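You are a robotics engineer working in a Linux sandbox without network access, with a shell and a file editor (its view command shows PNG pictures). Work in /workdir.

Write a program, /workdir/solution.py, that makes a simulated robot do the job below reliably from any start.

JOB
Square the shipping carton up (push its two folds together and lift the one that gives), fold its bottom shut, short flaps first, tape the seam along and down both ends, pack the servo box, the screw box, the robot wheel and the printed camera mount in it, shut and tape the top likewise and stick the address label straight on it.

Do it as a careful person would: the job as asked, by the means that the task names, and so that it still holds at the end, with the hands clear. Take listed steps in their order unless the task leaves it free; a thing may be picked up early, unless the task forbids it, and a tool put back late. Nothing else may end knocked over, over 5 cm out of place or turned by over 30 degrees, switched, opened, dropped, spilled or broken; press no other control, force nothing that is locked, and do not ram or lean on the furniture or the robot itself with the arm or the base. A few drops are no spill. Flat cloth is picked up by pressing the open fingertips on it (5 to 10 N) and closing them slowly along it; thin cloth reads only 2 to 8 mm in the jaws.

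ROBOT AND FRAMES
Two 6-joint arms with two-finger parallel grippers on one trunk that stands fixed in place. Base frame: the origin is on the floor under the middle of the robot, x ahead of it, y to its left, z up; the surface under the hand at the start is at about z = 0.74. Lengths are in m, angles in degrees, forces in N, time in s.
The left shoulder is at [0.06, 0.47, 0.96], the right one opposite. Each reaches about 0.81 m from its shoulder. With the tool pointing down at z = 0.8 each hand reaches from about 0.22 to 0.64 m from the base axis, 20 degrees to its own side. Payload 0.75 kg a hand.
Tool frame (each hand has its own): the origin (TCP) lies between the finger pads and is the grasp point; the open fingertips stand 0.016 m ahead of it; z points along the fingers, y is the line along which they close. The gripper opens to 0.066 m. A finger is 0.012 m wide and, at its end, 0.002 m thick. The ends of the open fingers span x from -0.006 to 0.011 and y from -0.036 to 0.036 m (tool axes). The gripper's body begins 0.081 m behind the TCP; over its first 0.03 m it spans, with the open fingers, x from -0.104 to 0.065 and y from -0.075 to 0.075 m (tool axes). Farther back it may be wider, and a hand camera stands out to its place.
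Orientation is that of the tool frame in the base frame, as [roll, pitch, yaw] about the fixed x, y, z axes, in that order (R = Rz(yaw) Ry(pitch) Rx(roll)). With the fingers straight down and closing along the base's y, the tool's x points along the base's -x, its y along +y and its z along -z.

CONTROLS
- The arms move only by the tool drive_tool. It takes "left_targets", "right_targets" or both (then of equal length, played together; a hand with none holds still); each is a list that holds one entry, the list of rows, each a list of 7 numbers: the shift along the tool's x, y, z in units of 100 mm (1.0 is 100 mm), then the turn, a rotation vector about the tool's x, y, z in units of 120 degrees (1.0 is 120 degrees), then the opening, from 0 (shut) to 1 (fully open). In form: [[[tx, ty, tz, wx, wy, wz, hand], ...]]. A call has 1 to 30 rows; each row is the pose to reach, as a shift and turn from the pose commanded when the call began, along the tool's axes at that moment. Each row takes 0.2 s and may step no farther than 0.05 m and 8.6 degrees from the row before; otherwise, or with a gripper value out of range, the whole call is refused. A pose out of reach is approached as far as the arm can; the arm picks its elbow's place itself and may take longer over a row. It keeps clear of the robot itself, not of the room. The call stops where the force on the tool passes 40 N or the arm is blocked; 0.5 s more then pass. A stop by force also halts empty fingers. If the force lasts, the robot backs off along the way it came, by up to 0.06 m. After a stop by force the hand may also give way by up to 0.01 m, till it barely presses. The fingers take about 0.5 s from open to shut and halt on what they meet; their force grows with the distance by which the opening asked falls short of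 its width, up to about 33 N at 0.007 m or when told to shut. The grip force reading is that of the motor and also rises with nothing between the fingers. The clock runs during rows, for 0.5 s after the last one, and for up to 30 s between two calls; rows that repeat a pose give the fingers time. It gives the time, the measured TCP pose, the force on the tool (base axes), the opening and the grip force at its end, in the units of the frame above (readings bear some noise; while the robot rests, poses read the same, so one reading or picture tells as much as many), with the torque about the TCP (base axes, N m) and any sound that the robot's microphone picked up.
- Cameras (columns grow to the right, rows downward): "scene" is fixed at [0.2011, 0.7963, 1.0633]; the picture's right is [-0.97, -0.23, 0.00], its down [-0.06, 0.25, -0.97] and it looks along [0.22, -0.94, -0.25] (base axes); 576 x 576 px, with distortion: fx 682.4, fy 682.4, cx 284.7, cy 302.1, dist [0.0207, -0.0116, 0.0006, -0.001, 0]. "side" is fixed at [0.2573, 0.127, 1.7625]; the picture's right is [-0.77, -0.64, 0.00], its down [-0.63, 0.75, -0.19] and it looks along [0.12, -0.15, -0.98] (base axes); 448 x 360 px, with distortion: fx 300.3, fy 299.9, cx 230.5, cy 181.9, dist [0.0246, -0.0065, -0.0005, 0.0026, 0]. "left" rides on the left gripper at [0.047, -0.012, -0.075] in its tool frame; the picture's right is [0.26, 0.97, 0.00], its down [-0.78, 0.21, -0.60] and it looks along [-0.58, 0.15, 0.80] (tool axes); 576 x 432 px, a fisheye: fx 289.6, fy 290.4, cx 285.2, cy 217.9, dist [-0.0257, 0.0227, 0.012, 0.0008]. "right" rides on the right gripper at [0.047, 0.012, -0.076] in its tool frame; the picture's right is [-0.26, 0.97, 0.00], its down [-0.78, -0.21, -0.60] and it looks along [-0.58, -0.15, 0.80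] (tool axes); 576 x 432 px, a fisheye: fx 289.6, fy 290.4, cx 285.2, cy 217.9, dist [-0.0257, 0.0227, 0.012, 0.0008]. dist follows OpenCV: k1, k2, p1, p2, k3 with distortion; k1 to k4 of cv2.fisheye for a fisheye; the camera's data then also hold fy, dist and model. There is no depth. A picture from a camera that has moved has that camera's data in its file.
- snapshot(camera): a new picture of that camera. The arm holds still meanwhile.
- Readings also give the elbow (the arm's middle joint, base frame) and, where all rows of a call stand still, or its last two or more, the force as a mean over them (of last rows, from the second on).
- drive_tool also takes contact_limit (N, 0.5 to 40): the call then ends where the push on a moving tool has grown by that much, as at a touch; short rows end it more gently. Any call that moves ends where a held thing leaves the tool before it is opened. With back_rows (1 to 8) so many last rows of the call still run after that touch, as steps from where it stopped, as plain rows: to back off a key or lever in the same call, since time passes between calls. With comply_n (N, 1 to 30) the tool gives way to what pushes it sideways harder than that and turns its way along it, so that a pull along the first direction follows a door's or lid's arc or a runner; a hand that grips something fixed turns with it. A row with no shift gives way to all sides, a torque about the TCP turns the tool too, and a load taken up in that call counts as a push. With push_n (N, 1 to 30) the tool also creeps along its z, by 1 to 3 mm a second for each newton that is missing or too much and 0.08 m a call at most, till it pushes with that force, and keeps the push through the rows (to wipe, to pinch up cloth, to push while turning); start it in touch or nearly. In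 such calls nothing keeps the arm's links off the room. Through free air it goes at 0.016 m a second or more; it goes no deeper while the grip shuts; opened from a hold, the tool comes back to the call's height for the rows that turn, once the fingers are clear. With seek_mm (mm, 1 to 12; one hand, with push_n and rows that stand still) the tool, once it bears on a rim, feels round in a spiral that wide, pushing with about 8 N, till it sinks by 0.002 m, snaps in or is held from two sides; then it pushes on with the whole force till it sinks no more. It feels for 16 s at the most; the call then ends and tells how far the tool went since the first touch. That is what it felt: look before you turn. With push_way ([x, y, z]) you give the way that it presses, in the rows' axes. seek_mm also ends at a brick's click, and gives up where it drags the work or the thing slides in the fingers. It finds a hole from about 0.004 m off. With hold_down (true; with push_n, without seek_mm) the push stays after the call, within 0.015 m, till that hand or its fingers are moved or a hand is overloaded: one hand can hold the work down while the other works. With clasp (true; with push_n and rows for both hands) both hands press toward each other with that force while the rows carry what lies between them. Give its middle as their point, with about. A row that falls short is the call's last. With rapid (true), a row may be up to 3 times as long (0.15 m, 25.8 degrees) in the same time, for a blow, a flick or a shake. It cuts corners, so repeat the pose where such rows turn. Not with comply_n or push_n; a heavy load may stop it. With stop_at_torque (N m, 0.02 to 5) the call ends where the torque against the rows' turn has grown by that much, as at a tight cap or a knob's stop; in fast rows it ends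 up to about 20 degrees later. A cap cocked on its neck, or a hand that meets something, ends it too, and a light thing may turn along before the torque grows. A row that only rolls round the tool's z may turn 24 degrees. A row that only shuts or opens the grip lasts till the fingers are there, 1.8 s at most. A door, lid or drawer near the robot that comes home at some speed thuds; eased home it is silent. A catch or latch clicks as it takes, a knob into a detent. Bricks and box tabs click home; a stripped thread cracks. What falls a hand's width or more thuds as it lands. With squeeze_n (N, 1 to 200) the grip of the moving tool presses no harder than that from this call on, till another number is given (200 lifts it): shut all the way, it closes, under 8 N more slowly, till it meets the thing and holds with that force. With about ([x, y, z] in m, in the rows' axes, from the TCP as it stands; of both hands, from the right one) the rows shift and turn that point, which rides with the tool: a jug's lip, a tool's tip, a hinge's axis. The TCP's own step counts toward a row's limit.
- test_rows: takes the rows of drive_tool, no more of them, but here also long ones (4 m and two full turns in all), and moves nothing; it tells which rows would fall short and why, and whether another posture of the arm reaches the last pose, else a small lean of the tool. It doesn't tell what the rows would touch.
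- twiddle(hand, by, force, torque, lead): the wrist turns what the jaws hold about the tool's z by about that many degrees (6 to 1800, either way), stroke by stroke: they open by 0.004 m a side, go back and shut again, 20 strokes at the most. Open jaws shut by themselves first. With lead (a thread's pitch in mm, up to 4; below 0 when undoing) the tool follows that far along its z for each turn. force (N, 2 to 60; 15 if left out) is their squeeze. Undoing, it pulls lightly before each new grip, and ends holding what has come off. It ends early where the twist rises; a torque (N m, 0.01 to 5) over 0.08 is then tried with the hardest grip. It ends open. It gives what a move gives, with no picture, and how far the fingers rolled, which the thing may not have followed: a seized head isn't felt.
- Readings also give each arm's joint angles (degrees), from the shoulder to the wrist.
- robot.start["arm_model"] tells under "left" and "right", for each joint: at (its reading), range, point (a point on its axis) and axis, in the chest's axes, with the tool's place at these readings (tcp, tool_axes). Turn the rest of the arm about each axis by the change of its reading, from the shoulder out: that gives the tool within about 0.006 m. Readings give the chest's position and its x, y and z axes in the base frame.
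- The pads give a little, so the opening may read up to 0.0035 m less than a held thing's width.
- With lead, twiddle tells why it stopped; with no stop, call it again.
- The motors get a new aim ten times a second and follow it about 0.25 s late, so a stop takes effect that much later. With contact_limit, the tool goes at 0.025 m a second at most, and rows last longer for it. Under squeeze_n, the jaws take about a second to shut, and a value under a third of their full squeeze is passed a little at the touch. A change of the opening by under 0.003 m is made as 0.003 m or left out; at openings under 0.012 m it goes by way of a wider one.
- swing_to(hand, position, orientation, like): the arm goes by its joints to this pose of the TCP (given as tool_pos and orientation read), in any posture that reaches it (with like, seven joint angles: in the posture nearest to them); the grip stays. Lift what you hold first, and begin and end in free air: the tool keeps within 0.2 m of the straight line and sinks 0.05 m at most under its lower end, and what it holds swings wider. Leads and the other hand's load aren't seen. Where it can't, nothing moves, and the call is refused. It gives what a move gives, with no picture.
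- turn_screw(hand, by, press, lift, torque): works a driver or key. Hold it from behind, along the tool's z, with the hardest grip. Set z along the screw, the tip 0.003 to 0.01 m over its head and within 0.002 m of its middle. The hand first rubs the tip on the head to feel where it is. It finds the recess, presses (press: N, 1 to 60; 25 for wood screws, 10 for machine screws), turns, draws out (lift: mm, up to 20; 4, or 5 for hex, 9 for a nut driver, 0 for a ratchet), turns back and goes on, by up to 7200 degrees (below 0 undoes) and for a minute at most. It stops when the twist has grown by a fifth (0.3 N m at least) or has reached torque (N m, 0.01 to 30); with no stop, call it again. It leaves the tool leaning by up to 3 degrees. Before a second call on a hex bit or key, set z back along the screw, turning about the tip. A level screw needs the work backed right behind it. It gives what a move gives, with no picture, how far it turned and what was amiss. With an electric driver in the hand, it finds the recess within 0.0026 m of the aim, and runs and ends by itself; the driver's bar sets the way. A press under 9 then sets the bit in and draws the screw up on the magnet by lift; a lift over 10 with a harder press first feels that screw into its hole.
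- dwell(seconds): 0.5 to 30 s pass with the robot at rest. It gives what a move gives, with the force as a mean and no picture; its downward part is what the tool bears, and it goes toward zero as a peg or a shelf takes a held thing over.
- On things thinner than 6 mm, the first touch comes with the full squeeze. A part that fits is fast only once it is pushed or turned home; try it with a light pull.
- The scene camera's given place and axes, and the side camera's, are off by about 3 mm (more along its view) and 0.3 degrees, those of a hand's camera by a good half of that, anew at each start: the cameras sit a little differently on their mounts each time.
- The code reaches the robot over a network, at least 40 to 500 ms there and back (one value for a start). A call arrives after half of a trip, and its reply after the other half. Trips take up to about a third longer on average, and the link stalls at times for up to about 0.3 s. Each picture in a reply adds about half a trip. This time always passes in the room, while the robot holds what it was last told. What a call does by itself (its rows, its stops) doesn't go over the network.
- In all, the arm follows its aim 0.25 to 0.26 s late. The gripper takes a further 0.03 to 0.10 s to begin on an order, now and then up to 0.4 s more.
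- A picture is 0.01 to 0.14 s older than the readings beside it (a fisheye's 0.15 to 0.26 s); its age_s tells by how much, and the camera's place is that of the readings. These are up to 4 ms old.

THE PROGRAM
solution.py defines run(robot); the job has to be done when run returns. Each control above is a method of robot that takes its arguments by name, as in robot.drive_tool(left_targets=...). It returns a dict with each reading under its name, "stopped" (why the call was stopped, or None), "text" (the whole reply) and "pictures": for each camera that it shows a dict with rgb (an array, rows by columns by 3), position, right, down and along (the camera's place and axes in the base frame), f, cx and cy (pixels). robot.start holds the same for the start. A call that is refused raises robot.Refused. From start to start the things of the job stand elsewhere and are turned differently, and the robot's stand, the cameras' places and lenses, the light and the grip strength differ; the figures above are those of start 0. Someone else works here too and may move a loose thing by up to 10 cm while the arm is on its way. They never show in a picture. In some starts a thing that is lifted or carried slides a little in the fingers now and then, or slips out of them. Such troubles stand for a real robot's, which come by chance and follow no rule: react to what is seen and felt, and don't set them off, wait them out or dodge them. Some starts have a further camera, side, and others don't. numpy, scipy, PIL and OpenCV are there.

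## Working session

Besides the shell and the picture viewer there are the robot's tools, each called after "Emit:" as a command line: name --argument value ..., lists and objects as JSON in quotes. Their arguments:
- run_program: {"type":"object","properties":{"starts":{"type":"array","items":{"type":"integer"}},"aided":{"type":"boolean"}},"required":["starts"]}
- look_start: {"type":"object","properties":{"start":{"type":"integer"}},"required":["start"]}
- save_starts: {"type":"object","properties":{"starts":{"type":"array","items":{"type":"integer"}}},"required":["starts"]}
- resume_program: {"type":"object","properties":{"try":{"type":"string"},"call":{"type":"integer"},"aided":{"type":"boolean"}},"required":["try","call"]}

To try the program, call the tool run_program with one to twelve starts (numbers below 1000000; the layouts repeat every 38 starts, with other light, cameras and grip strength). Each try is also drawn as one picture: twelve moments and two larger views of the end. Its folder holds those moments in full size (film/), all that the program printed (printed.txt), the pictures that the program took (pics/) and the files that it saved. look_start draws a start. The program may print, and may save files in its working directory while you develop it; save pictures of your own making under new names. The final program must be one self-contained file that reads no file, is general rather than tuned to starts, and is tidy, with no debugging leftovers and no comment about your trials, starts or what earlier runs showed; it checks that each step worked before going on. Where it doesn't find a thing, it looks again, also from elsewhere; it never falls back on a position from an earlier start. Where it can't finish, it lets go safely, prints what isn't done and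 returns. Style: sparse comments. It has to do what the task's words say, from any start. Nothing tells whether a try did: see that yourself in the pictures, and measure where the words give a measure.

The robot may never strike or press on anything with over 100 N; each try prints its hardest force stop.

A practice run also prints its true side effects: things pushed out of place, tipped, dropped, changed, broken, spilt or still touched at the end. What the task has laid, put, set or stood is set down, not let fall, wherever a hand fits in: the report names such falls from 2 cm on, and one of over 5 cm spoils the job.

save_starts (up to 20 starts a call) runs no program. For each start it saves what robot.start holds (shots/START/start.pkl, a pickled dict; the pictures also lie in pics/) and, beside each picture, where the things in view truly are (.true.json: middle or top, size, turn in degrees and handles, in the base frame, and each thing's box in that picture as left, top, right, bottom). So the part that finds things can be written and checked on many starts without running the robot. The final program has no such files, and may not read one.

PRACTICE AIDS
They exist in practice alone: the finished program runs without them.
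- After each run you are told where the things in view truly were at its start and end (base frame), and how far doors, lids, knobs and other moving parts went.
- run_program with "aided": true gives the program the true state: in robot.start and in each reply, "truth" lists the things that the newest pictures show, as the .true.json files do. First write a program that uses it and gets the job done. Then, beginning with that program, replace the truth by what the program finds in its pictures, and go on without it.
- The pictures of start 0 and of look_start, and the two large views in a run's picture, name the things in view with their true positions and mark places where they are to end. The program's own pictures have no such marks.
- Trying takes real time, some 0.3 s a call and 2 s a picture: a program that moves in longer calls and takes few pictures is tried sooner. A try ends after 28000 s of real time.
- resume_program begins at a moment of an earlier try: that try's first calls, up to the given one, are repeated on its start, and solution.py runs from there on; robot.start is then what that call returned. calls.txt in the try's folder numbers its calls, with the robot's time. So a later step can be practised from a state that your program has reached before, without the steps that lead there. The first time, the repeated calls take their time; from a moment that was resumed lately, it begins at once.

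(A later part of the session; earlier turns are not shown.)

```bash
cd /workdir && ls && ls src exp && cat mk.sh && wc -l src/*.py
```

```text
__pycache__
armfit.py
calib.py
calib2.py
calib3.py
calib4.py
chk.py
col.py
dims.py
exp
faults.pkl
lay.py
layouts.pkl
mk.sh
old
pics
runs
sag.py
sag2.py
shots
solution.py
src
start0
stiff.py
t1.py
t2.py
t3.py
tab.py
tools.py
v
exp:
e1.py
e10.py
e11.py
e12.py
e13.py
e14.py
e15.py
e16.py
e17.py
e18.py
e19.py
e2.py
e20.py
e21.py
e3.py
e4.py
e5.py
e6.py
e7.py
e8.py
e9.py
util.py

src:
bot.py
cam.py
dbg.py
job1.py
kin.py
plan.py
room.py
scene.py
see.py
shapes.py
#!/bin/bash
# mk.sh file... : builds solution.py from parts (bare names are src/NAME.py)
cd /workdir; : > solution.py
for f in "$@"; do if [ -f "$f" ]; then cat "$f"; else cat src/$f.py; fi >> solution.py; done
python3 -m py_compile solution.py
  213 src/bot.py
  105 src/cam.py
   59 src/dbg.py
  120 src/job1.py
  163 src/kin.py
   48 src/plan.py
   35 src/room.py
   80 src/scene.py
  134 src/see.py
   56 src/shapes.py
 1013 total
```

```bash
cd /workdir && cat src/kin.py src/cam.py src/bot.py
```

```text
import copy
import math

import cv2
import numpy as np
from scipy.spatial.transform import Rotation as Rot

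X, Y, Z = np.eye(3)
LEFT, RIGHT = 1, -1
TABLE = 0.74


class Failed(Exception):
    pass


# ---------------------------------------------------------------- geometry

def vec(*a):
    return np.array(a, float)


def norm(v):
    return float(np.linalg.norm(v))


def unit(v):
    return np.asarray(v, float) / norm(v)


def flat(v):
    return vec(v[0], v[1], 0)


def sin(deg):
    return math.sin(math.radians(deg))


def cos(deg):
    return math.cos(math.radians(deg))


def spun(rotvec):
    return cv2.Rodrigues(np.asarray(rotvec, float))[0]


def turn(axis, deg):
    return spun(unit(axis) * math.radians(deg))


def heading(deg):
    return vec(cos(deg), sin(deg), 0)


def bearing(v):
    return math.degrees(math.atan2(v[1], v[0]))


def slant(way, dip):
    return unit(way) * cos(dip) - Z * sin(dip)


def wrap(deg, period=360):
    return (deg + period / 2) % period - period / 2


def rotvec(R):
    return Rot.from_matrix(R).as_rotvec()


def angle_between(Ra, Rb):
    return math.degrees(math.acos(np.clip((np.trace(Ra.T @ Rb) - 1) / 2, -1, 1)))


def frame(z, x=None, y=None):
    z = unit(z)
    if x is not None:
        x = unit(x - z * (z @ x))
        return np.column_stack([x, np.cross(z, x), z])
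    y = unit(y - z * (z @ y))
    return np.column_stack([np.cross(y, z), y, z])


def pointing(azimuth, dip, roll=0):
    """Tool axes with the jaws level and the camera underneath, then rolled."""
    return frame(slant(heading(azimuth), dip), y=heading(azimuth + 90)) @ turn(Z, roll)


# -------------------------------------------------------------- kinematics

UPPER, FORE, HAND, CRANK = 0.30594, 0.3, 0.2, math.atan2(0.06, 0.3)
Q_LOW, Q_HIGH = vec(-175, -104, 14, -175, -105, -175), vec(175, 70, 178, 175, 126, 175)
MIRROR = {LEFT: np.diag([1.0, -1.0, 1.0]), RIGHT: np.eye(3)}
FLANGE = turn(Y, 90)


def shoulder(side):
    return vec(0.06, 0.47 * side, 0.96)


def links(side, q):
    """Shoulder, elbow, wrist and TCP, and the tool's axes."""
    a, M = np.radians(q), MIRROR[side]
    R = spun(Z * a[0])
    elbow = R @ spun(Y * (a[1] + CRANK)) @ Z * UPPER
    R = R @ spun(Y * (a[1] + a[2] - math.pi / 2))
    wrist = elbow + R[:, 0] * FORE
    R = R @ spun(X * a[3]) @ spun(Y * a[4]) @ spun(X * a[5]) @ FLANGE
    return np.array([0 * Z, elbow, wrist, wrist + R[:, 2] * HAND]) @ M + shoulder(side), M @ R @ M


def forward(side, q):
    points, R = links(side, q)
    return points[3], R


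def inverse(side, p, R):
    """Both wrist postures for a pose, not checked against the limits."""
    M = MIRROR[side]
    R = M @ R @ M
    w = M @ (p - shoulder(side)) - R[:, 2] * HAND
    d = norm(w)
    if not 0.05 < d < UPPER + FORE - 1e-4:
        return []
    bend = math.acos((d * d - UPPER ** 2 - FORE ** 2) / (2 * UPPER * FORE))
    lean = math.atan2(norm(w[:2]), w[2]) - math.atan2(FORE * math.sin(bend), UPPER + FORE * math.cos(bend))
    q = [math.atan2(w[1], w[0]), lean - CRANK, bend + CRANK]
    W = (spun(Z * q[0]) @ spun(Y * (q[1] + q[2] - math.pi / 2))).T @ R @ FLANGE.T
    b = math.acos(np.clip(W[0, 0], -1, 1))
    a, c = math.atan2(W[1, 0], -W[2, 0]), math.atan2(W[0, 1], W[0, 2])
    return [wrap(np.degrees(q + [a, b, c])), wrap(np.degrees(q + [a + math.pi, -b, c + math.pi]))]


def margin(q):
    return np.minimum(q - Q_LOW, Q_HIGH - q).min()


def follow(side, q, p, R):
    """The posture for a pose that continues from q, or None."""
    return min((q + wrap(s - q) for s in inverse(side, p, R)), key=lambda s: np.abs(s - q).sum(), default=None)


def posture(side, poses):
    """The joint angles from which a path is followed best, and the least margin on it."""
    best = None, -np.inf
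    for first in inverse(side, *poses[0][:2]):
        q, least = first, np.inf
        for pose in poses:
            q = follow(side, q, *pose[:2])
            if q is None:
                return None, -np.inf
            least = min(least, margin(q), abs(q[4]) - 5)
        best = max(best, (first, least), key=lambda b: b[1])
    return best


def torques(side, q, push):
    """Joint torques that carry the arm and push with a force at the TCP."""
    def work(q):
        points, R = links(side, q)
        return 6.9 * points[1, 2] + 8.8 * points[2, 2] + 7.8 * (points[3] + R @ vec(-0.015, 0, -0.115))[2] + push @ points[3]
    now = work(q)
    return np.array([work(q + step) - now for step in np.eye(6) * 0.01]) / math.radians(0.01)


# ----------------------------------------------------------------- cameras

def ramp(x, low, high):
    return np.clip((x - low) / (high - low), 0, 1)


COLOURS = {
    'card': lambda a, b, v: (ramp(0.58 * a - 0.81 * b, 0.12, 0.24) * ramp(0.81 * a + 0.7 * b, 0.12, 0.06)
                             * ramp(a + 0.25 * b, -0.02, 0.04) * ramp(v, -2.3, -1.9)),
    'blue': lambda a, b, v: ramp(b - a, 0.25, 0.55) * ramp(b, 0.1, 0.25) * ramp(v, -1.6, -1.2),
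    'green': lambda a, b, v: ramp(np.minimum(-a, -b), 0.12, 0.3) * ramp(v, -2.2, -1.8),
    'yellow': lambda a, b, v: ramp(-b, 0.5, 0.8) * ramp(a + 0.03 * b, 0.24, 0.17) * ramp(a, -0.1, 0.0) * ramp(v, -1.6, -1.2),
    'orange': lambda a, b, v: ramp(-b, 0.4, 0.6) * ramp(a, 0.26, 0.36) * ramp(v, -1.8, -1.3),
    'red': lambda a, b, v: ramp(a, 0.5, 0.7) * ramp(b + 0.2 * a, -0.14, -0.04) * ramp(v, -2.0, -1.5),
    'dark': lambda a, b, v: ramp(v, -0.55, -0.85) * ramp(np.hypot(a, b) + 0.08 * v, 0.16, 0.08),
    'slate': lambda a, b, v: ramp(v, -0.5, -0.8) * ramp(a, 0.1, 0.02) * ramp(b, -0.1, -0.02) * ramp(b - a, 0.75, 0.55),
    'pale': lambda a, b, v: ramp(v, -0.55, -0.3) * ramp(np.hypot(a, b), 0.22, 0.12),
}


class Shot:
    """A picture with its camera, its colours measured against the pale table top."""

    def __init__(self, pic, white=None, arm=None):
        self.rgb, self.arm, self.fingers = np.asarray(pic['rgb']), arm, None
        self.eye = vec(*pic['position'])
        self.axes = Rot.from_matrix(np.column_stack([pic['right'], pic['down'], pic['along']])).as_matrix()
        self.f, self.c = vec(pic['f'], pic.get('fy', pic['f'])), vec(pic['cx'], pic['cy'])
        self.fisheye = pic.get('model') == 'fisheye'
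        self.k = np.r_[np.ravel(pic.get('dist', ())), np.zeros(5)][:5]
        if arm:
            self.angles = arm.angles
            p, R = forward(arm.side, arm.angles)
            self.mount = R.T @ (self.eye - p), R.T @ self.axes
            self.place(arm.faults)
        self.log = np.log(cv2.GaussianBlur(self.rgb.astype(np.float32), (0, 0), 0.7) + 4)
        self.balance(white)
        self.maps = {}

    def place(self, faults):
        p, R = forward(self.arm.side, self.angles + faults[:6])
        self.eye, self.axes = p + R @ (self.mount[0] + faults[6:9]) + faults[12:], R @ spun(faults[9:12]) @ self.mount[1]
        return self

    def balance(self, white):
        px = self.project(grid((0.28, 0.66), (-0.7, 0.35), 0.008))
        log = self.at(self.log, px)[self.inside(px)]
        if len(log) < 500:
            log = self.log[::4, ::4].reshape(-1, 3)
        tint = log[:, [0, 2]] - log[:, [1]]
        pale = (log[:, 2] >= np.percentile(log[:, 2], 75)) & (log.max(1) < 5.53)
        if white is not None:
            pale &= np.linalg.norm(tint - white, axis=1) < 0.1
        self.white = np.median(tint[pale], 0) if pale.sum() > 30 else vec(0.03, -0.07) if white is None else white
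        self.a, self.b = (self.log[..., i] - self.log[..., 1] - w for i, w in zip((0, 2), self.white))
        level = np.median(log[pale, 1]) if pale.sum() > 30 else np.percentile(self.log[..., 1], 85)
        self.light = self.log[..., 1] + np.maximum(np.maximum(self.a, self.b), 0) - level

    def colour(self, name):
        if name not in self.maps:
            self.maps[name] = COLOURS[name](self.a, self.b, self.light).astype(np.float32)
        return self.maps[name]

    def project(self, points):
        q, k = (points - self.eye) @ self.axes, self.k
        if self.fisheye:
            r = np.hypot(q[..., 0], q[..., 1]) + 1e-12
            t = np.minimum(np.arctan2(r, q[..., 2]), 1.45)
            return q[..., :2] * (t * np.polyval([*k[3::-1], 1], t * t) / r)[..., None] * self.f + self.c
        x, y = (np.clip(q[..., i] / np.maximum(q[..., 2], 1e-3), -1.5, 1.5) for i in (0, 1))
        r2 = x * x + y * y
        g = 1 + r2 * (k[0] + r2 * (k[1] + r2 * k[4]))
        return np.stack([x * g + 2 * k[2] * x * y + k[3] * (r2 + 2 * x * x),
                         y * g + k[2] * (r2 + 2 * y * y) + 2 * k[3] * x * y], -1) * self.f + self.c

    def rays(self, px):
        d = (px - self.c) / self.f
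        if self.fisheye:
            r = t = np.minimum(np.linalg.norm(d, axis=-1), 1.3) + 1e-12
            for _ in range(6):
                t = r / np.polyval([*self.k[3::-1], 1], t * t)
            q = np.concatenate([d * (np.sin(t) / r)[..., None], np.cos(t)[..., None]], -1)
        else:
            d = cv2.undistortPoints(d.reshape(-1, 1, 2), np.eye(3), self.k).reshape(d.shape)
            q = np.concatenate([d, np.ones(d.shape[:-1] + (1,))], -1)
        return q / np.linalg.norm(q, axis=-1, keepdims=True) @ self.axes.T

    def at(self, image, px):
        maps = px.astype(np.float32).reshape(len(px), -1, 2)
        out = cv2.remap(image, maps[..., 0], maps[..., 1], cv2.INTER_LINEAR, borderMode=cv2.BORDER_REPLICATE)
        return out.reshape(px.shape[:-1] + image.shape[2:])

    def inside(self, px):
        h, w = self.rgb.shape[:2]
        ok = (px[..., 0] > 4) & (px[..., 0] < w - 5) & (px[..., 1] > 4) & (px[..., 1] < h - 5)
        if self.fingers is not None:
            ok &= self.at(self.fingers, px) < 0.5
        return ok & (np.linalg.norm(px - self.c, axis=-1) < 310) if self.fisheye else ok


def grid(xs, ys, pitch, z=TABLE):
    x, y = np.meshgrid(np.arange(*xs, pitch), np.arange(*ys, pitch), indexing='ij')
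    return np.stack([x, y, np.full_like(x, z)], -1)


# -------------------------------------------------------------------- arms

YIELD = vec(0.65, 0.121, 0.095, 0.35, 0.3, 1.0)
DRAG, DRAG_PER_TORQUE = vec(0.13, 0.17, 0.46, 0.17, 0.2, 0.25), vec(0, 0.07, 0, 0.3, 0, 0)
FAULTS = np.r_[1.2, 0.3, 0.3, 3.0, 2.0, 3.0, [0.002] * 3, [0.003] * 3, [0.005] * 3]
OPEN, TIP = 0.066, 0.016
FREE = np.zeros(3)


def between(a, b, t):
    return (a[0] + (b[0] - a[0]) * t, a[1] @ spun(rotvec(a[1].T @ b[1]) * t), *(u + (v - u) * t for u, v in zip(a[2:], b[2:])))


class Arm:
    """One arm in true coordinates: it allows for its joints' offsets, sag and friction."""

    def __init__(self, side, reply):
        self.side, self.name = side, 'left' if side == LEFT else 'right'
        self.faults, self.way = 0 * FAULTS, np.zeros(6)
        self.white = self.fingers = None
        self.read(reply)
        self.opening = self.gap
        self.rest()

    def read(self, reply):
        R = Rot.from_euler('xyz', reply[self.name + '_orientation'], degrees=True).as_matrix()
        self.reading = vec(*reply[self.name + '_tool_pos']), R
        rough = np.delete(vec(*reply[self.name + '_joint angles']), 2)
        fine = follow(self.side, rough, *self.reading)
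        self.angles = fine if fine is not None and np.abs(fine - rough).max() < 0.3 else rough
        self.gap, self.force = reply[self.name + '_finger_gap'], vec(*reply[self.name + '_ft_force'])

    def rest(self):
        self.sent, self.goal, self.aim = self.reading, self.pose, self.q
        self.trim, self.push = np.zeros(6), FREE

    def recalibrate(self, faults):
        self.aim, self.faults = self.aim + (faults - self.faults)[:6], faults
        self.goal = self.posed(self.aim)

    def posed(self, q):
        p, R = forward(self.side, q)
        return p + self.faults[12:], R

    @property
    def q(self):
        return self.angles + self.faults[:6]

    @property
    def pose(self):
        return self.posed(self.q)

    @property
    def short(self):
        return self.goal[0] - self.pose[0]

    def command(self, p, R, push):
        """What to send so that the tool comes to a pose and pushes there with a force."""
        q = follow(self.side, self.aim, p - self.faults[12:], R)
        if q is None or margin(q) < -2:
            raise Failed('the %s hand cannot reach %s' % (self.name, np.round(p, 2)))
        self.way = np.clip(self.way + (q - self.aim) / 0.15, -1, 1)
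        self.trim = self.trim * math.exp(-norm(q - self.aim) / 150)
        self.aim, self.goal, self.push = q, (p, R), push
        load = torques(self.side, q, push)
        q = q - self.faults[:6] + YIELD * load + self.way * (DRAG + DRAG_PER_TORQUE * np.abs(load)) + self.trim
        q[2] = max(q[2], 13)
        return forward(self.side, q)

    def correct(self, gain=1.0, most=6.0):
        error = self.aim - self.q
        error[np.abs(error) < 0.1] = 0
        self.way = np.where(error * self.way < 0, np.sign(error), self.way)
        self.trim = np.clip(self.trim + gain * error, -most, most)

    def ease(self, poses):
        return posture(self.side, [(pose[0] - self.faults[12:], pose[1]) for pose in poses])[1]


class Robot:
    def __init__(self, robot):
        self.api = robot
        self.left, self.right = self.arms = Arm(LEFT, robot.start), Arm(RIGHT, robot.start)
        self.heard, self.stopped = '', None

    def take(self, reply):
        for arm in self.arms:
            arm.read(reply)
        self.heard += ' '.join(line for line in reply['text'].split('\n') if line.startswith('heard')) + ' '
        return reply

    def move(self, ways, step=0.04, spin=7.0, **options):
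        """Takes each arm through its waypoints (place, axes, opening, push); None keeps a value. False if stopped."""
        self.heard = ''
        now = {arm: (*arm.goal, arm.opening, arm.push) for arm in ways}
        rows = {arm: [] for arm in ways}
        for k in range(max(map(len, ways.values()))):
            then = {}
            for arm, way in ways.items():
                point = (tuple(way[min(k, len(way) - 1)]) + (None,) * 4)[:4]
                then[arm] = tuple(old if new is None else new for old, new in zip(now[arm], point))
            n = math.ceil(max(max(norm(then[arm][0] - now[arm][0]) / step, angle_between(then[arm][1], now[arm][1]) / spin,
                                  norm(then[arm][3] - now[arm][3]) / 4, 0.5) for arm in ways) - 1e-6)
            for arm in ways:
                rows[arm] += [between(now[arm], then[arm], (i + 1) / n) for i in range(n)]
            now = then
        kept = {arm: dict(vars(arm)) for arm in ways}
        try:
            rows = {arm: [(*arm.command(p, R, push), gap) for p, R, gap, push in way] for arm, way in rows.items()}
        except Failed:
            for arm in ways:
                vars(arm).update(kept[arm])
            raise
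        return self.play(rows, **options)

    def play(self, rows, **options):
        last = {arm: (*arm.sent, arm.opening) for arm in rows}
        steps = []
        for poses in zip(*rows.values()):
            poses = dict(zip(rows, poses))
            n = math.ceil(max(max(norm(poses[arm][0] - last[arm][0]) / 0.0495, angle_between(poses[arm][1], last[arm][1]) / 8.5, 1)
                              for arm in rows))
            steps += [{arm: between(last[arm], poses[arm], (i + 1) / n) for arm in rows} for i in range(n)]
            last = poses
        size = math.ceil(len(steps) / math.ceil(len(steps) / 30))
        for i in range(0, len(steps), size):
            part, targets = steps[i:i + size], {}
            for arm in rows:
                p0, R0 = arm.sent
                targets[arm.name + '_targets'] = [[
                    [*map(float, R0.T @ (p - p0) * 10), *map(float, np.degrees(rotvec(R0.T @ R)) / 120), float(np.clip(gap / OPEN, 0, 1))]
                    for p, R, gap in (s[arm] for s in part)]]
            reply = self.take(self.api.drive_tool(**targets, **options))
            self.stopped = reply['stopped']
            for arm in rows:
                *arm.sent, arm.opening = part[-1][arm]
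                if self.stopped:
                    arm.rest()
                elif arm.name + ' hand out of reach' in reply['text']:
                    arm.sent = arm.reading
            if self.stopped:
                return False
        return True

    def settle(self, *arms, within=0.002, tries=2):
        for _ in range(tries):
            off = [arm for arm in arms if norm(arm.short) > within]
            if off:
                for arm in off:
                    arm.correct()
                self.move({arm: [()] for arm in off})

    def grip(self, arm, opening, **options):
        return self.move({arm: [(None, None, opening)] * 2}, **options)

    def wait(self, seconds):
        self.take(self.api.dwell(seconds=seconds))

    def swing(self, arm, q):
        arm.aim, arm.trim = q, np.zeros(6)
        p, R = arm.command(*arm.posed(q), FREE)
        reply = self.take(self.api.swing_to(hand=arm.name, position=p.tolist(), like=np.insert(q, 2, 0).tolist(),
                                            orientation=Rot.from_matrix(R).as_euler('xyz', degrees=True).tolist()))
        arm.sent = p, R
        if reply['stopped']:
            arm.rest()

    def travel(self, paths, height, opening=None):
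        """Brings each arm, by way of a safe height, to the start of its path in the posture that suits the path."""
        ways = {}
        for arm, path in paths.items():
            q, least = posture(arm.side, [(pose[0] - arm.faults[12:], pose[1]) for pose in path])
            if q is None or least < -5:
                raise Failed('the %s hand cannot reach %s' % (arm.name, np.round(path[0][0], 2)))
            p, R = path[0][:2]
            start, end = (highest(arm, *pose, height) for pose in (arm.goal, (p, R)))
            q0, q1 = follow(arm.side, arm.aim, start, arm.goal[1]), follow(arm.side, q, end, R)
            way = [(start, arm.goal[1])]
            n = math.ceil(max(norm(end - start) / 0.04, np.abs(q1 - q0).max() / 7, 1))
            way += [(start + (end - start) * t, forward(arm.side, q0 + (q1 - q0) * t)[1], opening) for t in np.linspace(0, 1, n + 1)[1:]]
            if not joins(arm, way, q1):
                way = [(start, arm.goal[1])] + [(*arm.posed(q0 + (q1 - q0) * t), opening) for t in np.linspace(0, 1, n + 1)[1:]]
                if not joins(arm, way, q1) or min(w[0][2] for w in way) < min(start[2], end[2]) - 0.02:
                    self.move({arm: way[:1]})
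                    self.swing(arm, q1)
                    way = []
            ways[arm] = way + [(p, R, opening)]
        longest = max(map(len, ways.values()))
        return self.move({arm: way[:-1] + way[-2:-1] * (longest - len(way)) + way[-1:] for arm, way in ways.items()}, step=0.045, spin=8)

    def look(self, arm):
        shot = Shot(self.api.snapshot(camera=arm.name)['pictures'][arm.name], arm.white, arm)
        shot.fingers = arm.fingers if arm.gap > 0.06 else None
        return shot


def highest(arm, p, R, height):
    """The point over p, up to a height, that the arm still reaches."""
    for z in np.arange(height, p[2], -0.02):
        if arm.ease([(vec(p[0], p[1], z), R)]) > 0:
            return vec(p[0], p[1], z)
    return p


def joins(arm, way, end):
    q = arm.aim
    for pose in way:
        q = follow(arm.side, q, pose[0] - arm.faults[12:], pose[1])
        if q is None or margin(q) < 2 or abs(q[4]) < 8:
            return False
    return np.abs(q - end).max() < 20
```

```bash
cd /workdir && cat src/see.py src/shapes.py src/scene.py
```

```text
# ----------------------------------------------------------- model fitting

def block(centre, axes, size):
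    """The six faces of a cuboid, each as a corner and two sides."""
    e = (axes * np.asarray(size)).T
    low = centre - e.sum(0) / 2
    return np.array([[low + k * e[i], e[i - 1], e[i - 2]] for i in range(3) for k in (0, 1)])


def hits(eye, rays, faces):
    """Distance along each ray to each face, infinite where it misses."""
    n = np.cross(faces[:, 1], faces[:, 2])
    nn = (n * n).sum(1)[:, None]
    first, second = np.cross(faces[:, 2], n) / nn, np.cross(n, faces[:, 1]) / nn
    rel = eye - faces[:, 0]
    t = -(rel * n).sum(1) / (rays @ n.T + 1e-15)
    s, r = (rel * first).sum(1) + t * (rays @ first.T), (rel * second).sum(1) + t * (rays @ second.T)
    return np.where((t > 0) & (s >= 0) & (s <= 1) & (r >= 0) & (r <= 1), t, np.inf)


class Edges:
    """Points on the visible edges of some faces, each matched to an edge in the picture."""

    def __init__(self, shot, colour, faces, reach):
        self.shot = shot
        spacing = 0.01 if colour == 'card' else 0.005
        index, place, way = [], [], []
        for i in range(len(faces)):
            for k in (0, 1):
                n = max(1, round(norm(faces[i, 1 + k]) / spacing))
                for side in (0, 1):
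                    for t in (np.arange(n) + 0.5) / n:
                        index.append(i)
                        place.append((1, t, side) if k == 0 else (1, side, t))
                        way.append(1 + k)
        self.index, self.place = np.array(index), np.array(place)
        points = self.points(faces)
        px = shot.project(points)
        along = shot.project(points + faces[self.index, way] * 1e-3) - px
        normal = np.column_stack([along[:, 1], -along[:, 0]]) / (np.linalg.norm(along, axis=1)[:, None] + 1e-12)
        depth = np.linalg.norm(points - shot.eye, axis=1)
        seen = hits(shot.eye, (points - shot.eye) / depth[:, None], faces).min(1) > depth - 0.004
        seen &= shot.inside(px) & ((points - shot.eye) @ shot.axes[:, 2] > 0.2 * depth)
        fore, aft, *close = (hits(shot.eye, shot.rays(px + k * normal), faces) for k in (3.5, -3.5, 0.7, -0.7))
        free = [np.isinf(t.min(1)) for t in (fore, aft, *close)]
        outline = (free[0] != free[1]) & np.where(free[0], free[2], free[3])
        n = np.cross(faces[:, 1], faces[:, 2])
        n /= np.linalg.norm(n, axis=1)[:, None]
        crease = ~free[0] & ~free[1] & (np.abs((n[fore.argmin(1)] * n[aft.argmin(1)]).sum(1)) < 0.85)
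        keep = seen & (outline | crease)
        normal[free[1]] *= -1
        self.index, self.place, self.found, self.normal, self.outline = (
            v[keep] for v in (self.index, self.place, px, normal, outline))
        self.sure = self.shown = np.zeros(0)
        if keep.any():
            self.search(colour, reach)

    def points(self, faces):
        return np.einsum('ij,ijk->ik', self.place, faces[self.index])

    def search(self, colour, reach):
        shot, k = self.shot, np.arange(-reach - 4, reach + 4.1)
        line = self.found[:, None] + k[None, :, None] * self.normal[:, None]
        log, own = shot.at(shot.log, line), shot.at(shot.colour(colour), line)
        blind = 1 - shot.inside(line) * (1 if colour in ('slate', 'pale') else 1 - shot.at(shot.colour('dark'), line))
        step = np.linalg.norm(log[:, 2:] - log[:, :-2], axis=2)
        before, step, after = step[:, 2:-4], step[:, 3:-3], step[:, 4:-2]
        inner, outer = np.maximum(own[:, :-8], own[:, 1:-7]), np.minimum(own[:, 8:], own[:, 7:-1])
        hidden = np.maximum(blind[:, 8:], blind[:, :-8])
        fits = np.where(self.outline[:, None], inner * (1 - 0.8 * outer), 0.5 * inner * outer) * (1 - hidden)
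        score = fits * np.tanh(step / 0.25) * (step >= before) * (step > after)
        best = (score * np.exp(-0.7 * (k[4:-4] / reach) ** 2)).argmax(1)
        pick = (np.arange(len(best)), best)
        shift = k[4:-4][best] + 0.5 * (before[pick] - after[pick]) / np.minimum(before[pick] - 2 * step[pick] + after[pick], -1e-6)
        self.found = self.found + shift[:, None] * self.normal
        self.sure, self.shown = score[pick], self.outline & (hidden[:, reach] < 0.5)

    def misses(self, faces):
        return ((self.shot.project(self.points(faces)) - self.found) * self.normal).sum(1)


class Fit:
    """Moves the numbers x of a model, which gives (colour, faces) pairs, till its edges meet those in the pictures."""

    def __init__(self, shots, model, x, sigma, reaches=(14, 9, 6, 4, 3), prior=None):
        x, sigma = np.array(x, float), np.array(sigma, float)
        prior = x if prior is None else prior
        for reach in reaches:
            edges = [(i, Edges(shot, *part, reach)) for i, part in enumerate(model(x)) for shot in shots]
            sure = np.concatenate([e.sure for _, e in edges])

            def misses(x):
                parts = model(x)
                return np.concatenate([e.misses(parts[i][1]) for i, e in edges])
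            r = misses(x)
            J = np.column_stack([misses(x + d) - r for d in np.diag(sigma) * 1e-3]) * 1e3
            step = np.zeros(len(x))
            for scale in (1, 0.6, 0.4, 0.3):
                weight = sure / (1 + ((r + J @ step) / (scale * reach)) ** 2) ** 2 / (0.5 * reach) ** 2
                H = J.T @ (J * weight[:, None]) + np.eye(len(x))
                step = -np.linalg.solve(H, J.T @ (weight * r) + (x - prior) / sigma)
            x = x + sigma * step
        met = (np.abs(misses(x)) < 2) & (sure > 0.15)
        shown = np.concatenate([e.shown for _, e in edges]) > 0
        self.x, self.spread = x, sigma * np.sqrt(np.diag(np.linalg.inv(H)))
        self.count, self.share = int(met.sum()), (met & shown).sum() / (shown.sum() + 5)


def spot(shots, colour, z, patches, area, yaws, pitch=0.003):
    """The best match, seen from above, of rectangles (weight, x, y, length, width): x, y, yaw and its score."""
    n = math.ceil(max(math.hypot(abs(x) + a / 2, abs(y) + b / 2) for _, x, y, a, b in patches) / pitch)
    points = grid(*((low - n * pitch, high + n * pitch) for low, high in area), pitch, z)
    votes = count = 0
    for shot in shots:
        px = shot.project(points)
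        seen = shot.inside(px) * ramp(np.linalg.norm(points - shot.eye, axis=-1), 0.8, 0.35)
        votes, count = votes + seen * (2 * shot.at(shot.colour(colour), px) - 1), count + seen
    plan = (votes / (count + 0.3)).astype(np.float32)
    cells, best = (np.indices((2 * n + 1,) * 2) - n) * pitch, (0, 0, 0, -1)
    for yaw in yaws:
        u, w = cells[0] * cos(yaw) + cells[1] * sin(yaw), cells[1] * cos(yaw) - cells[0] * sin(yaw)
        mask = np.zeros(u.shape, np.float32)
        for weight, x, y, a, b in patches:
            mask[(np.abs(u - x) < a / 2) & (np.abs(w - y) < b / 2)] = weight
        mask = np.where(mask > 0, mask / mask[mask > 0].sum(), -mask / mask[mask < 0].sum()) / 2
        _, score, _, (j, i) = cv2.minMaxLoc(cv2.matchTemplate(plan, mask, cv2.TM_CCORR))
        best = max(best, (*points[i + n, j + n, :2], yaw, score), key=lambda b: b[3])
    return vec(*best[:3]), best[3]


def ringed(length, width, ring):
    return (-1, 0, 0, length + 2 * ring, width + 2 * ring), (1, 0, 0, length, width)


# -------------------------------------------------------------- the things

LONG, WIDE, TALL, FLAP, CARD = 0.21, 0.15, 0.101, 0.0755, 0.0035
ITEMS = {'servo box': ('blue', vec(0.068, 0.046, 0.028)), 'screw box': ('green', vec(0.056, 0.040, 0.032)),
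         'robot wheel': ('orange', vec(0.053, 0.053, 0.022)), 'camera mount': ('yellow', vec(0.048, 0.036, 0.035))}
LABEL, LABEL_Z = vec(0.114, 0.076), 0.815
GUN_Z = TABLE + 0.029


def carton(origin, axes, square=90.0, near=(0, 0, 0, 0), far=(0, 0, 0, 0)):
    """Walls, then the flaps at +z (near) and at -z (far), each in the order -y, +x, +y, -x; z runs through the tube."""
    slope = heading(square)
    corner = -(LONG * X + WIDE * slope) / 2
    walls, flaps = [], {1: [], -1: []}
    for i, (way, length) in enumerate(((X, LONG), (slope, WIDE), (-X, LONG), (-slope, WIDE))):
        out = vec(way[1], -way[0], 0)
        high = TALL / 2 - 0.004 * (i % 2)
        lap = CARD * sin(square)
        walls.append([corner + CARD * out - lap * way - high * Z, (length + 2 * lap) * way, 2 * high * Z])
        for end, angles in ((1, near), (-1, far)):
            c, s = cos(angles[i]), sin(angles[i])
            flaps[end].append([corner + CARD * 0.75 * (out * c + end * Z * s) + 0.002 * way + end * high * Z,
                               (length - 0.004) * way, FLAP * (end * Z * c - out * s)])
        corner = corner + length * way
    faces = np.array(walls + flaps[1] + flaps[-1]) @ axes.T
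    faces[:, 0] += origin
    return faces


def lying(x, y, yaw, square=2.0):
    """The tube on its front wall, whose middle is at x, y."""
    u = heading(yaw)
    centre = vec(x, y, TABLE + CARD) + WIDE / 2 * (u * cos(square) + Z * sin(square))
    return 'card', carton(centre, np.column_stack([u, Z, np.cross(u, Z)]), square)


def item(name, x, y, yaw):
    colour, size = ITEMS[name]
    axes = turn(Z, yaw)
    if colour != 'yellow':
        return colour, block(vec(x, y, TABLE + size[2] / 2), axes, size)
    u, w = axes.T[:2] * size[:2, None]
    corner = vec(x, y, TABLE + 0.002) - (u + w) / 2
    return colour, np.array([[corner, u, w]] + [[corner + k * u + 0.2 * w, 0.6 * w, 0.03 * Z] for k in (0, 1)])


def label(x, y, yaw, z=LABEL_Z):
    u, w = turn(Z, yaw).T[:2] * LABEL[:, None]
    return 'pale', np.array([[vec(x, y, z) - (u + w) / 2, u, w]])


def handle(x, y, yaw):
    axes = turn(Z, yaw)
    return 'red', block(vec(x, y, GUN_Z) + axes @ vec(-0.0915, -0.018, 0), axes, (0.123, 0.02, 0.033))


# ------------------------------------------------------------------ finding

PLACE = vec(0.02, 0.02, 15)
BENCH = (0.2, 0.7), (-0.35, 0.42)


def around(place, reach=0.13):
    return tuple((v - reach, v + reach) for v in place[:2])


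def spot_flat(shots):
    (x, y, yaw), score = spot(shots, 'card', TABLE, ringed(0.36, 0.25, 0.04), ((0.25, 0.65), (-0.55, 0.2)), range(-175, 5, 5), 0.006)
    return np.r_[(x, y) - WIDE / 2 * heading(yaw)[:2], yaw]


def spot_item(shots, name, area=BENCH):
    colour, size = ITEMS[name]
    if colour == 'orange':
        return spot(shots, colour, TABLE + size[2], ringed(0.034, 0.034, 0.014), area, (0, 45), 0.002)
    return spot(shots, colour, TABLE + 0.6 * size[2], ringed(*size[:2], 0.018), area, range(0, 180, 15))


def calibrate(arms, shots):
    """Finds each arm's joint and camera offsets as those with which all its pictures agree about the flat carton and two boxes."""
    def things(x, which, count):
        for arm, faults in zip(which, x[3 * count:].reshape(len(which), -1)):
            for shot in shots[arm]:
                shot.place(faults)
        return [lying(*x[:3])] + [item(name, *x[3 + 3 * i:6 + 3 * i]) for i, name in enumerate(boxes[:count - 1])]

    left, right = arms
    boxes, rough = list(ITEMS)[:2], (36, 28, 22, 16, 12, 8, 5)
    first = Fit(shots[right], lambda x: things(x, [right], 1), np.r_[spot_flat(shots[right]), 0 * FAULTS], np.r_[PLACE * 2, FAULTS], rough)
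    places = np.concatenate([first.x[:3]] + [spot_item(shots[left], name)[0] for name in boxes])
    second = Fit(shots[left], lambda x: things(x, [left], 3), np.r_[places, 0 * FAULTS], np.r_[PLACE / 2, PLACE * 2, PLACE * 2, FAULTS], rough)
    both = Fit(shots[left] + shots[right], lambda x: things(x, arms, 3), np.r_[second.x, first.x[3:]],
               np.r_[np.tile(PLACE * 2, 3), FAULTS, FAULTS], (16, 10, 6, 4, 3), np.r_[second.x[:9], 0 * FAULTS, 0 * FAULTS])
    things(both.x, arms, 3)
    return both.x[9:].reshape(2, -1) if both.share > 0.65 else None


def find_flat(shots):
    fit = Fit(shots, lambda x: [lying(*x)], spot_flat(shots), PLACE)
    return fit.x if fit.share > 0.6 else None


def find_item(shots, name, area=BENCH):
    place, score = spot_item(shots, name, area)
    if name == 'robot wheel' or score < 0.25:
        return place if score >= 0.25 else None
    fits = [Fit(shots, lambda x: [item(name, *x)], place + (0, 0, k), PLACE, (10, 6, 4, 3)) for k in (0, 45, 90, 135)]
    best = max(fits, key=lambda fit: fit.share)
    return best.x if best.share > 0.3 else None


def find_label(shots, area=((0.35, 0.75), (-0.3, 0.4))):
    """The label's middle and the way from its loose end to the feeder."""
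    patches = (-1, 0, 0, 0.17, 0.17), (1, 0, 0, 0.115, 0.115), (-1, -0.026, 0, *LABEL), (0, -0.08, 0, 0.04, 0.2)
    (x, y, yaw), score = spot(shots, 'slate', LABEL_Z, patches, area, range(-70, 71, 7), 0.004)
    fit = Fit(shots, lambda x: [label(*x)], (x - 0.026 * cos(yaw), y - 0.026 * sin(yaw), yaw), PLACE, (10, 6, 4, 3))
    return fit.x if score > 0.25 and fit.share > 0.25 else None


def find_gun(shots, area=((0.3, 0.68), (-0.78, -0.2))):
    patches = (-1, -0.035, 0, 0.28, 0.11), (1, -0.09, -0.018, 0.12, 0.022), (1, 0.036, 0.01, 0.05, 0.05)
    place, score = spot(shots, 'red', GUN_Z + 0.02, patches, area, range(-60, 61, 5), 0.004)
    fit = Fit(shots, lambda x: [handle(*x)], place, PLACE, (10, 6, 4, 3))
    return fit.x if score > 0.35 and fit.share > 0.3 else None


def find_rims(shots):
    """Where the table ends towards the robot and on the left."""
    def rim(points, axis):
        top = np.mean([np.where(s.inside(px := s.project(points)), 2 * s.at(s.colour('pale'), px) - 1, 0) for s in shots], 0)
        run = np.cumsum(np.percentile(top, 70, axis=1 - axis))
        return run.argmin() if axis == 0 else run.argmax()
    front = 0.15 + 0.005 * rim(grid((0.15, 0.4), (-0.55, 0.2), 0.005), 0)
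    return front, 0.1 + 0.005 * rim(grid((front + 0.02, 0.55), (0.1, 0.6), 0.005), 1)
```

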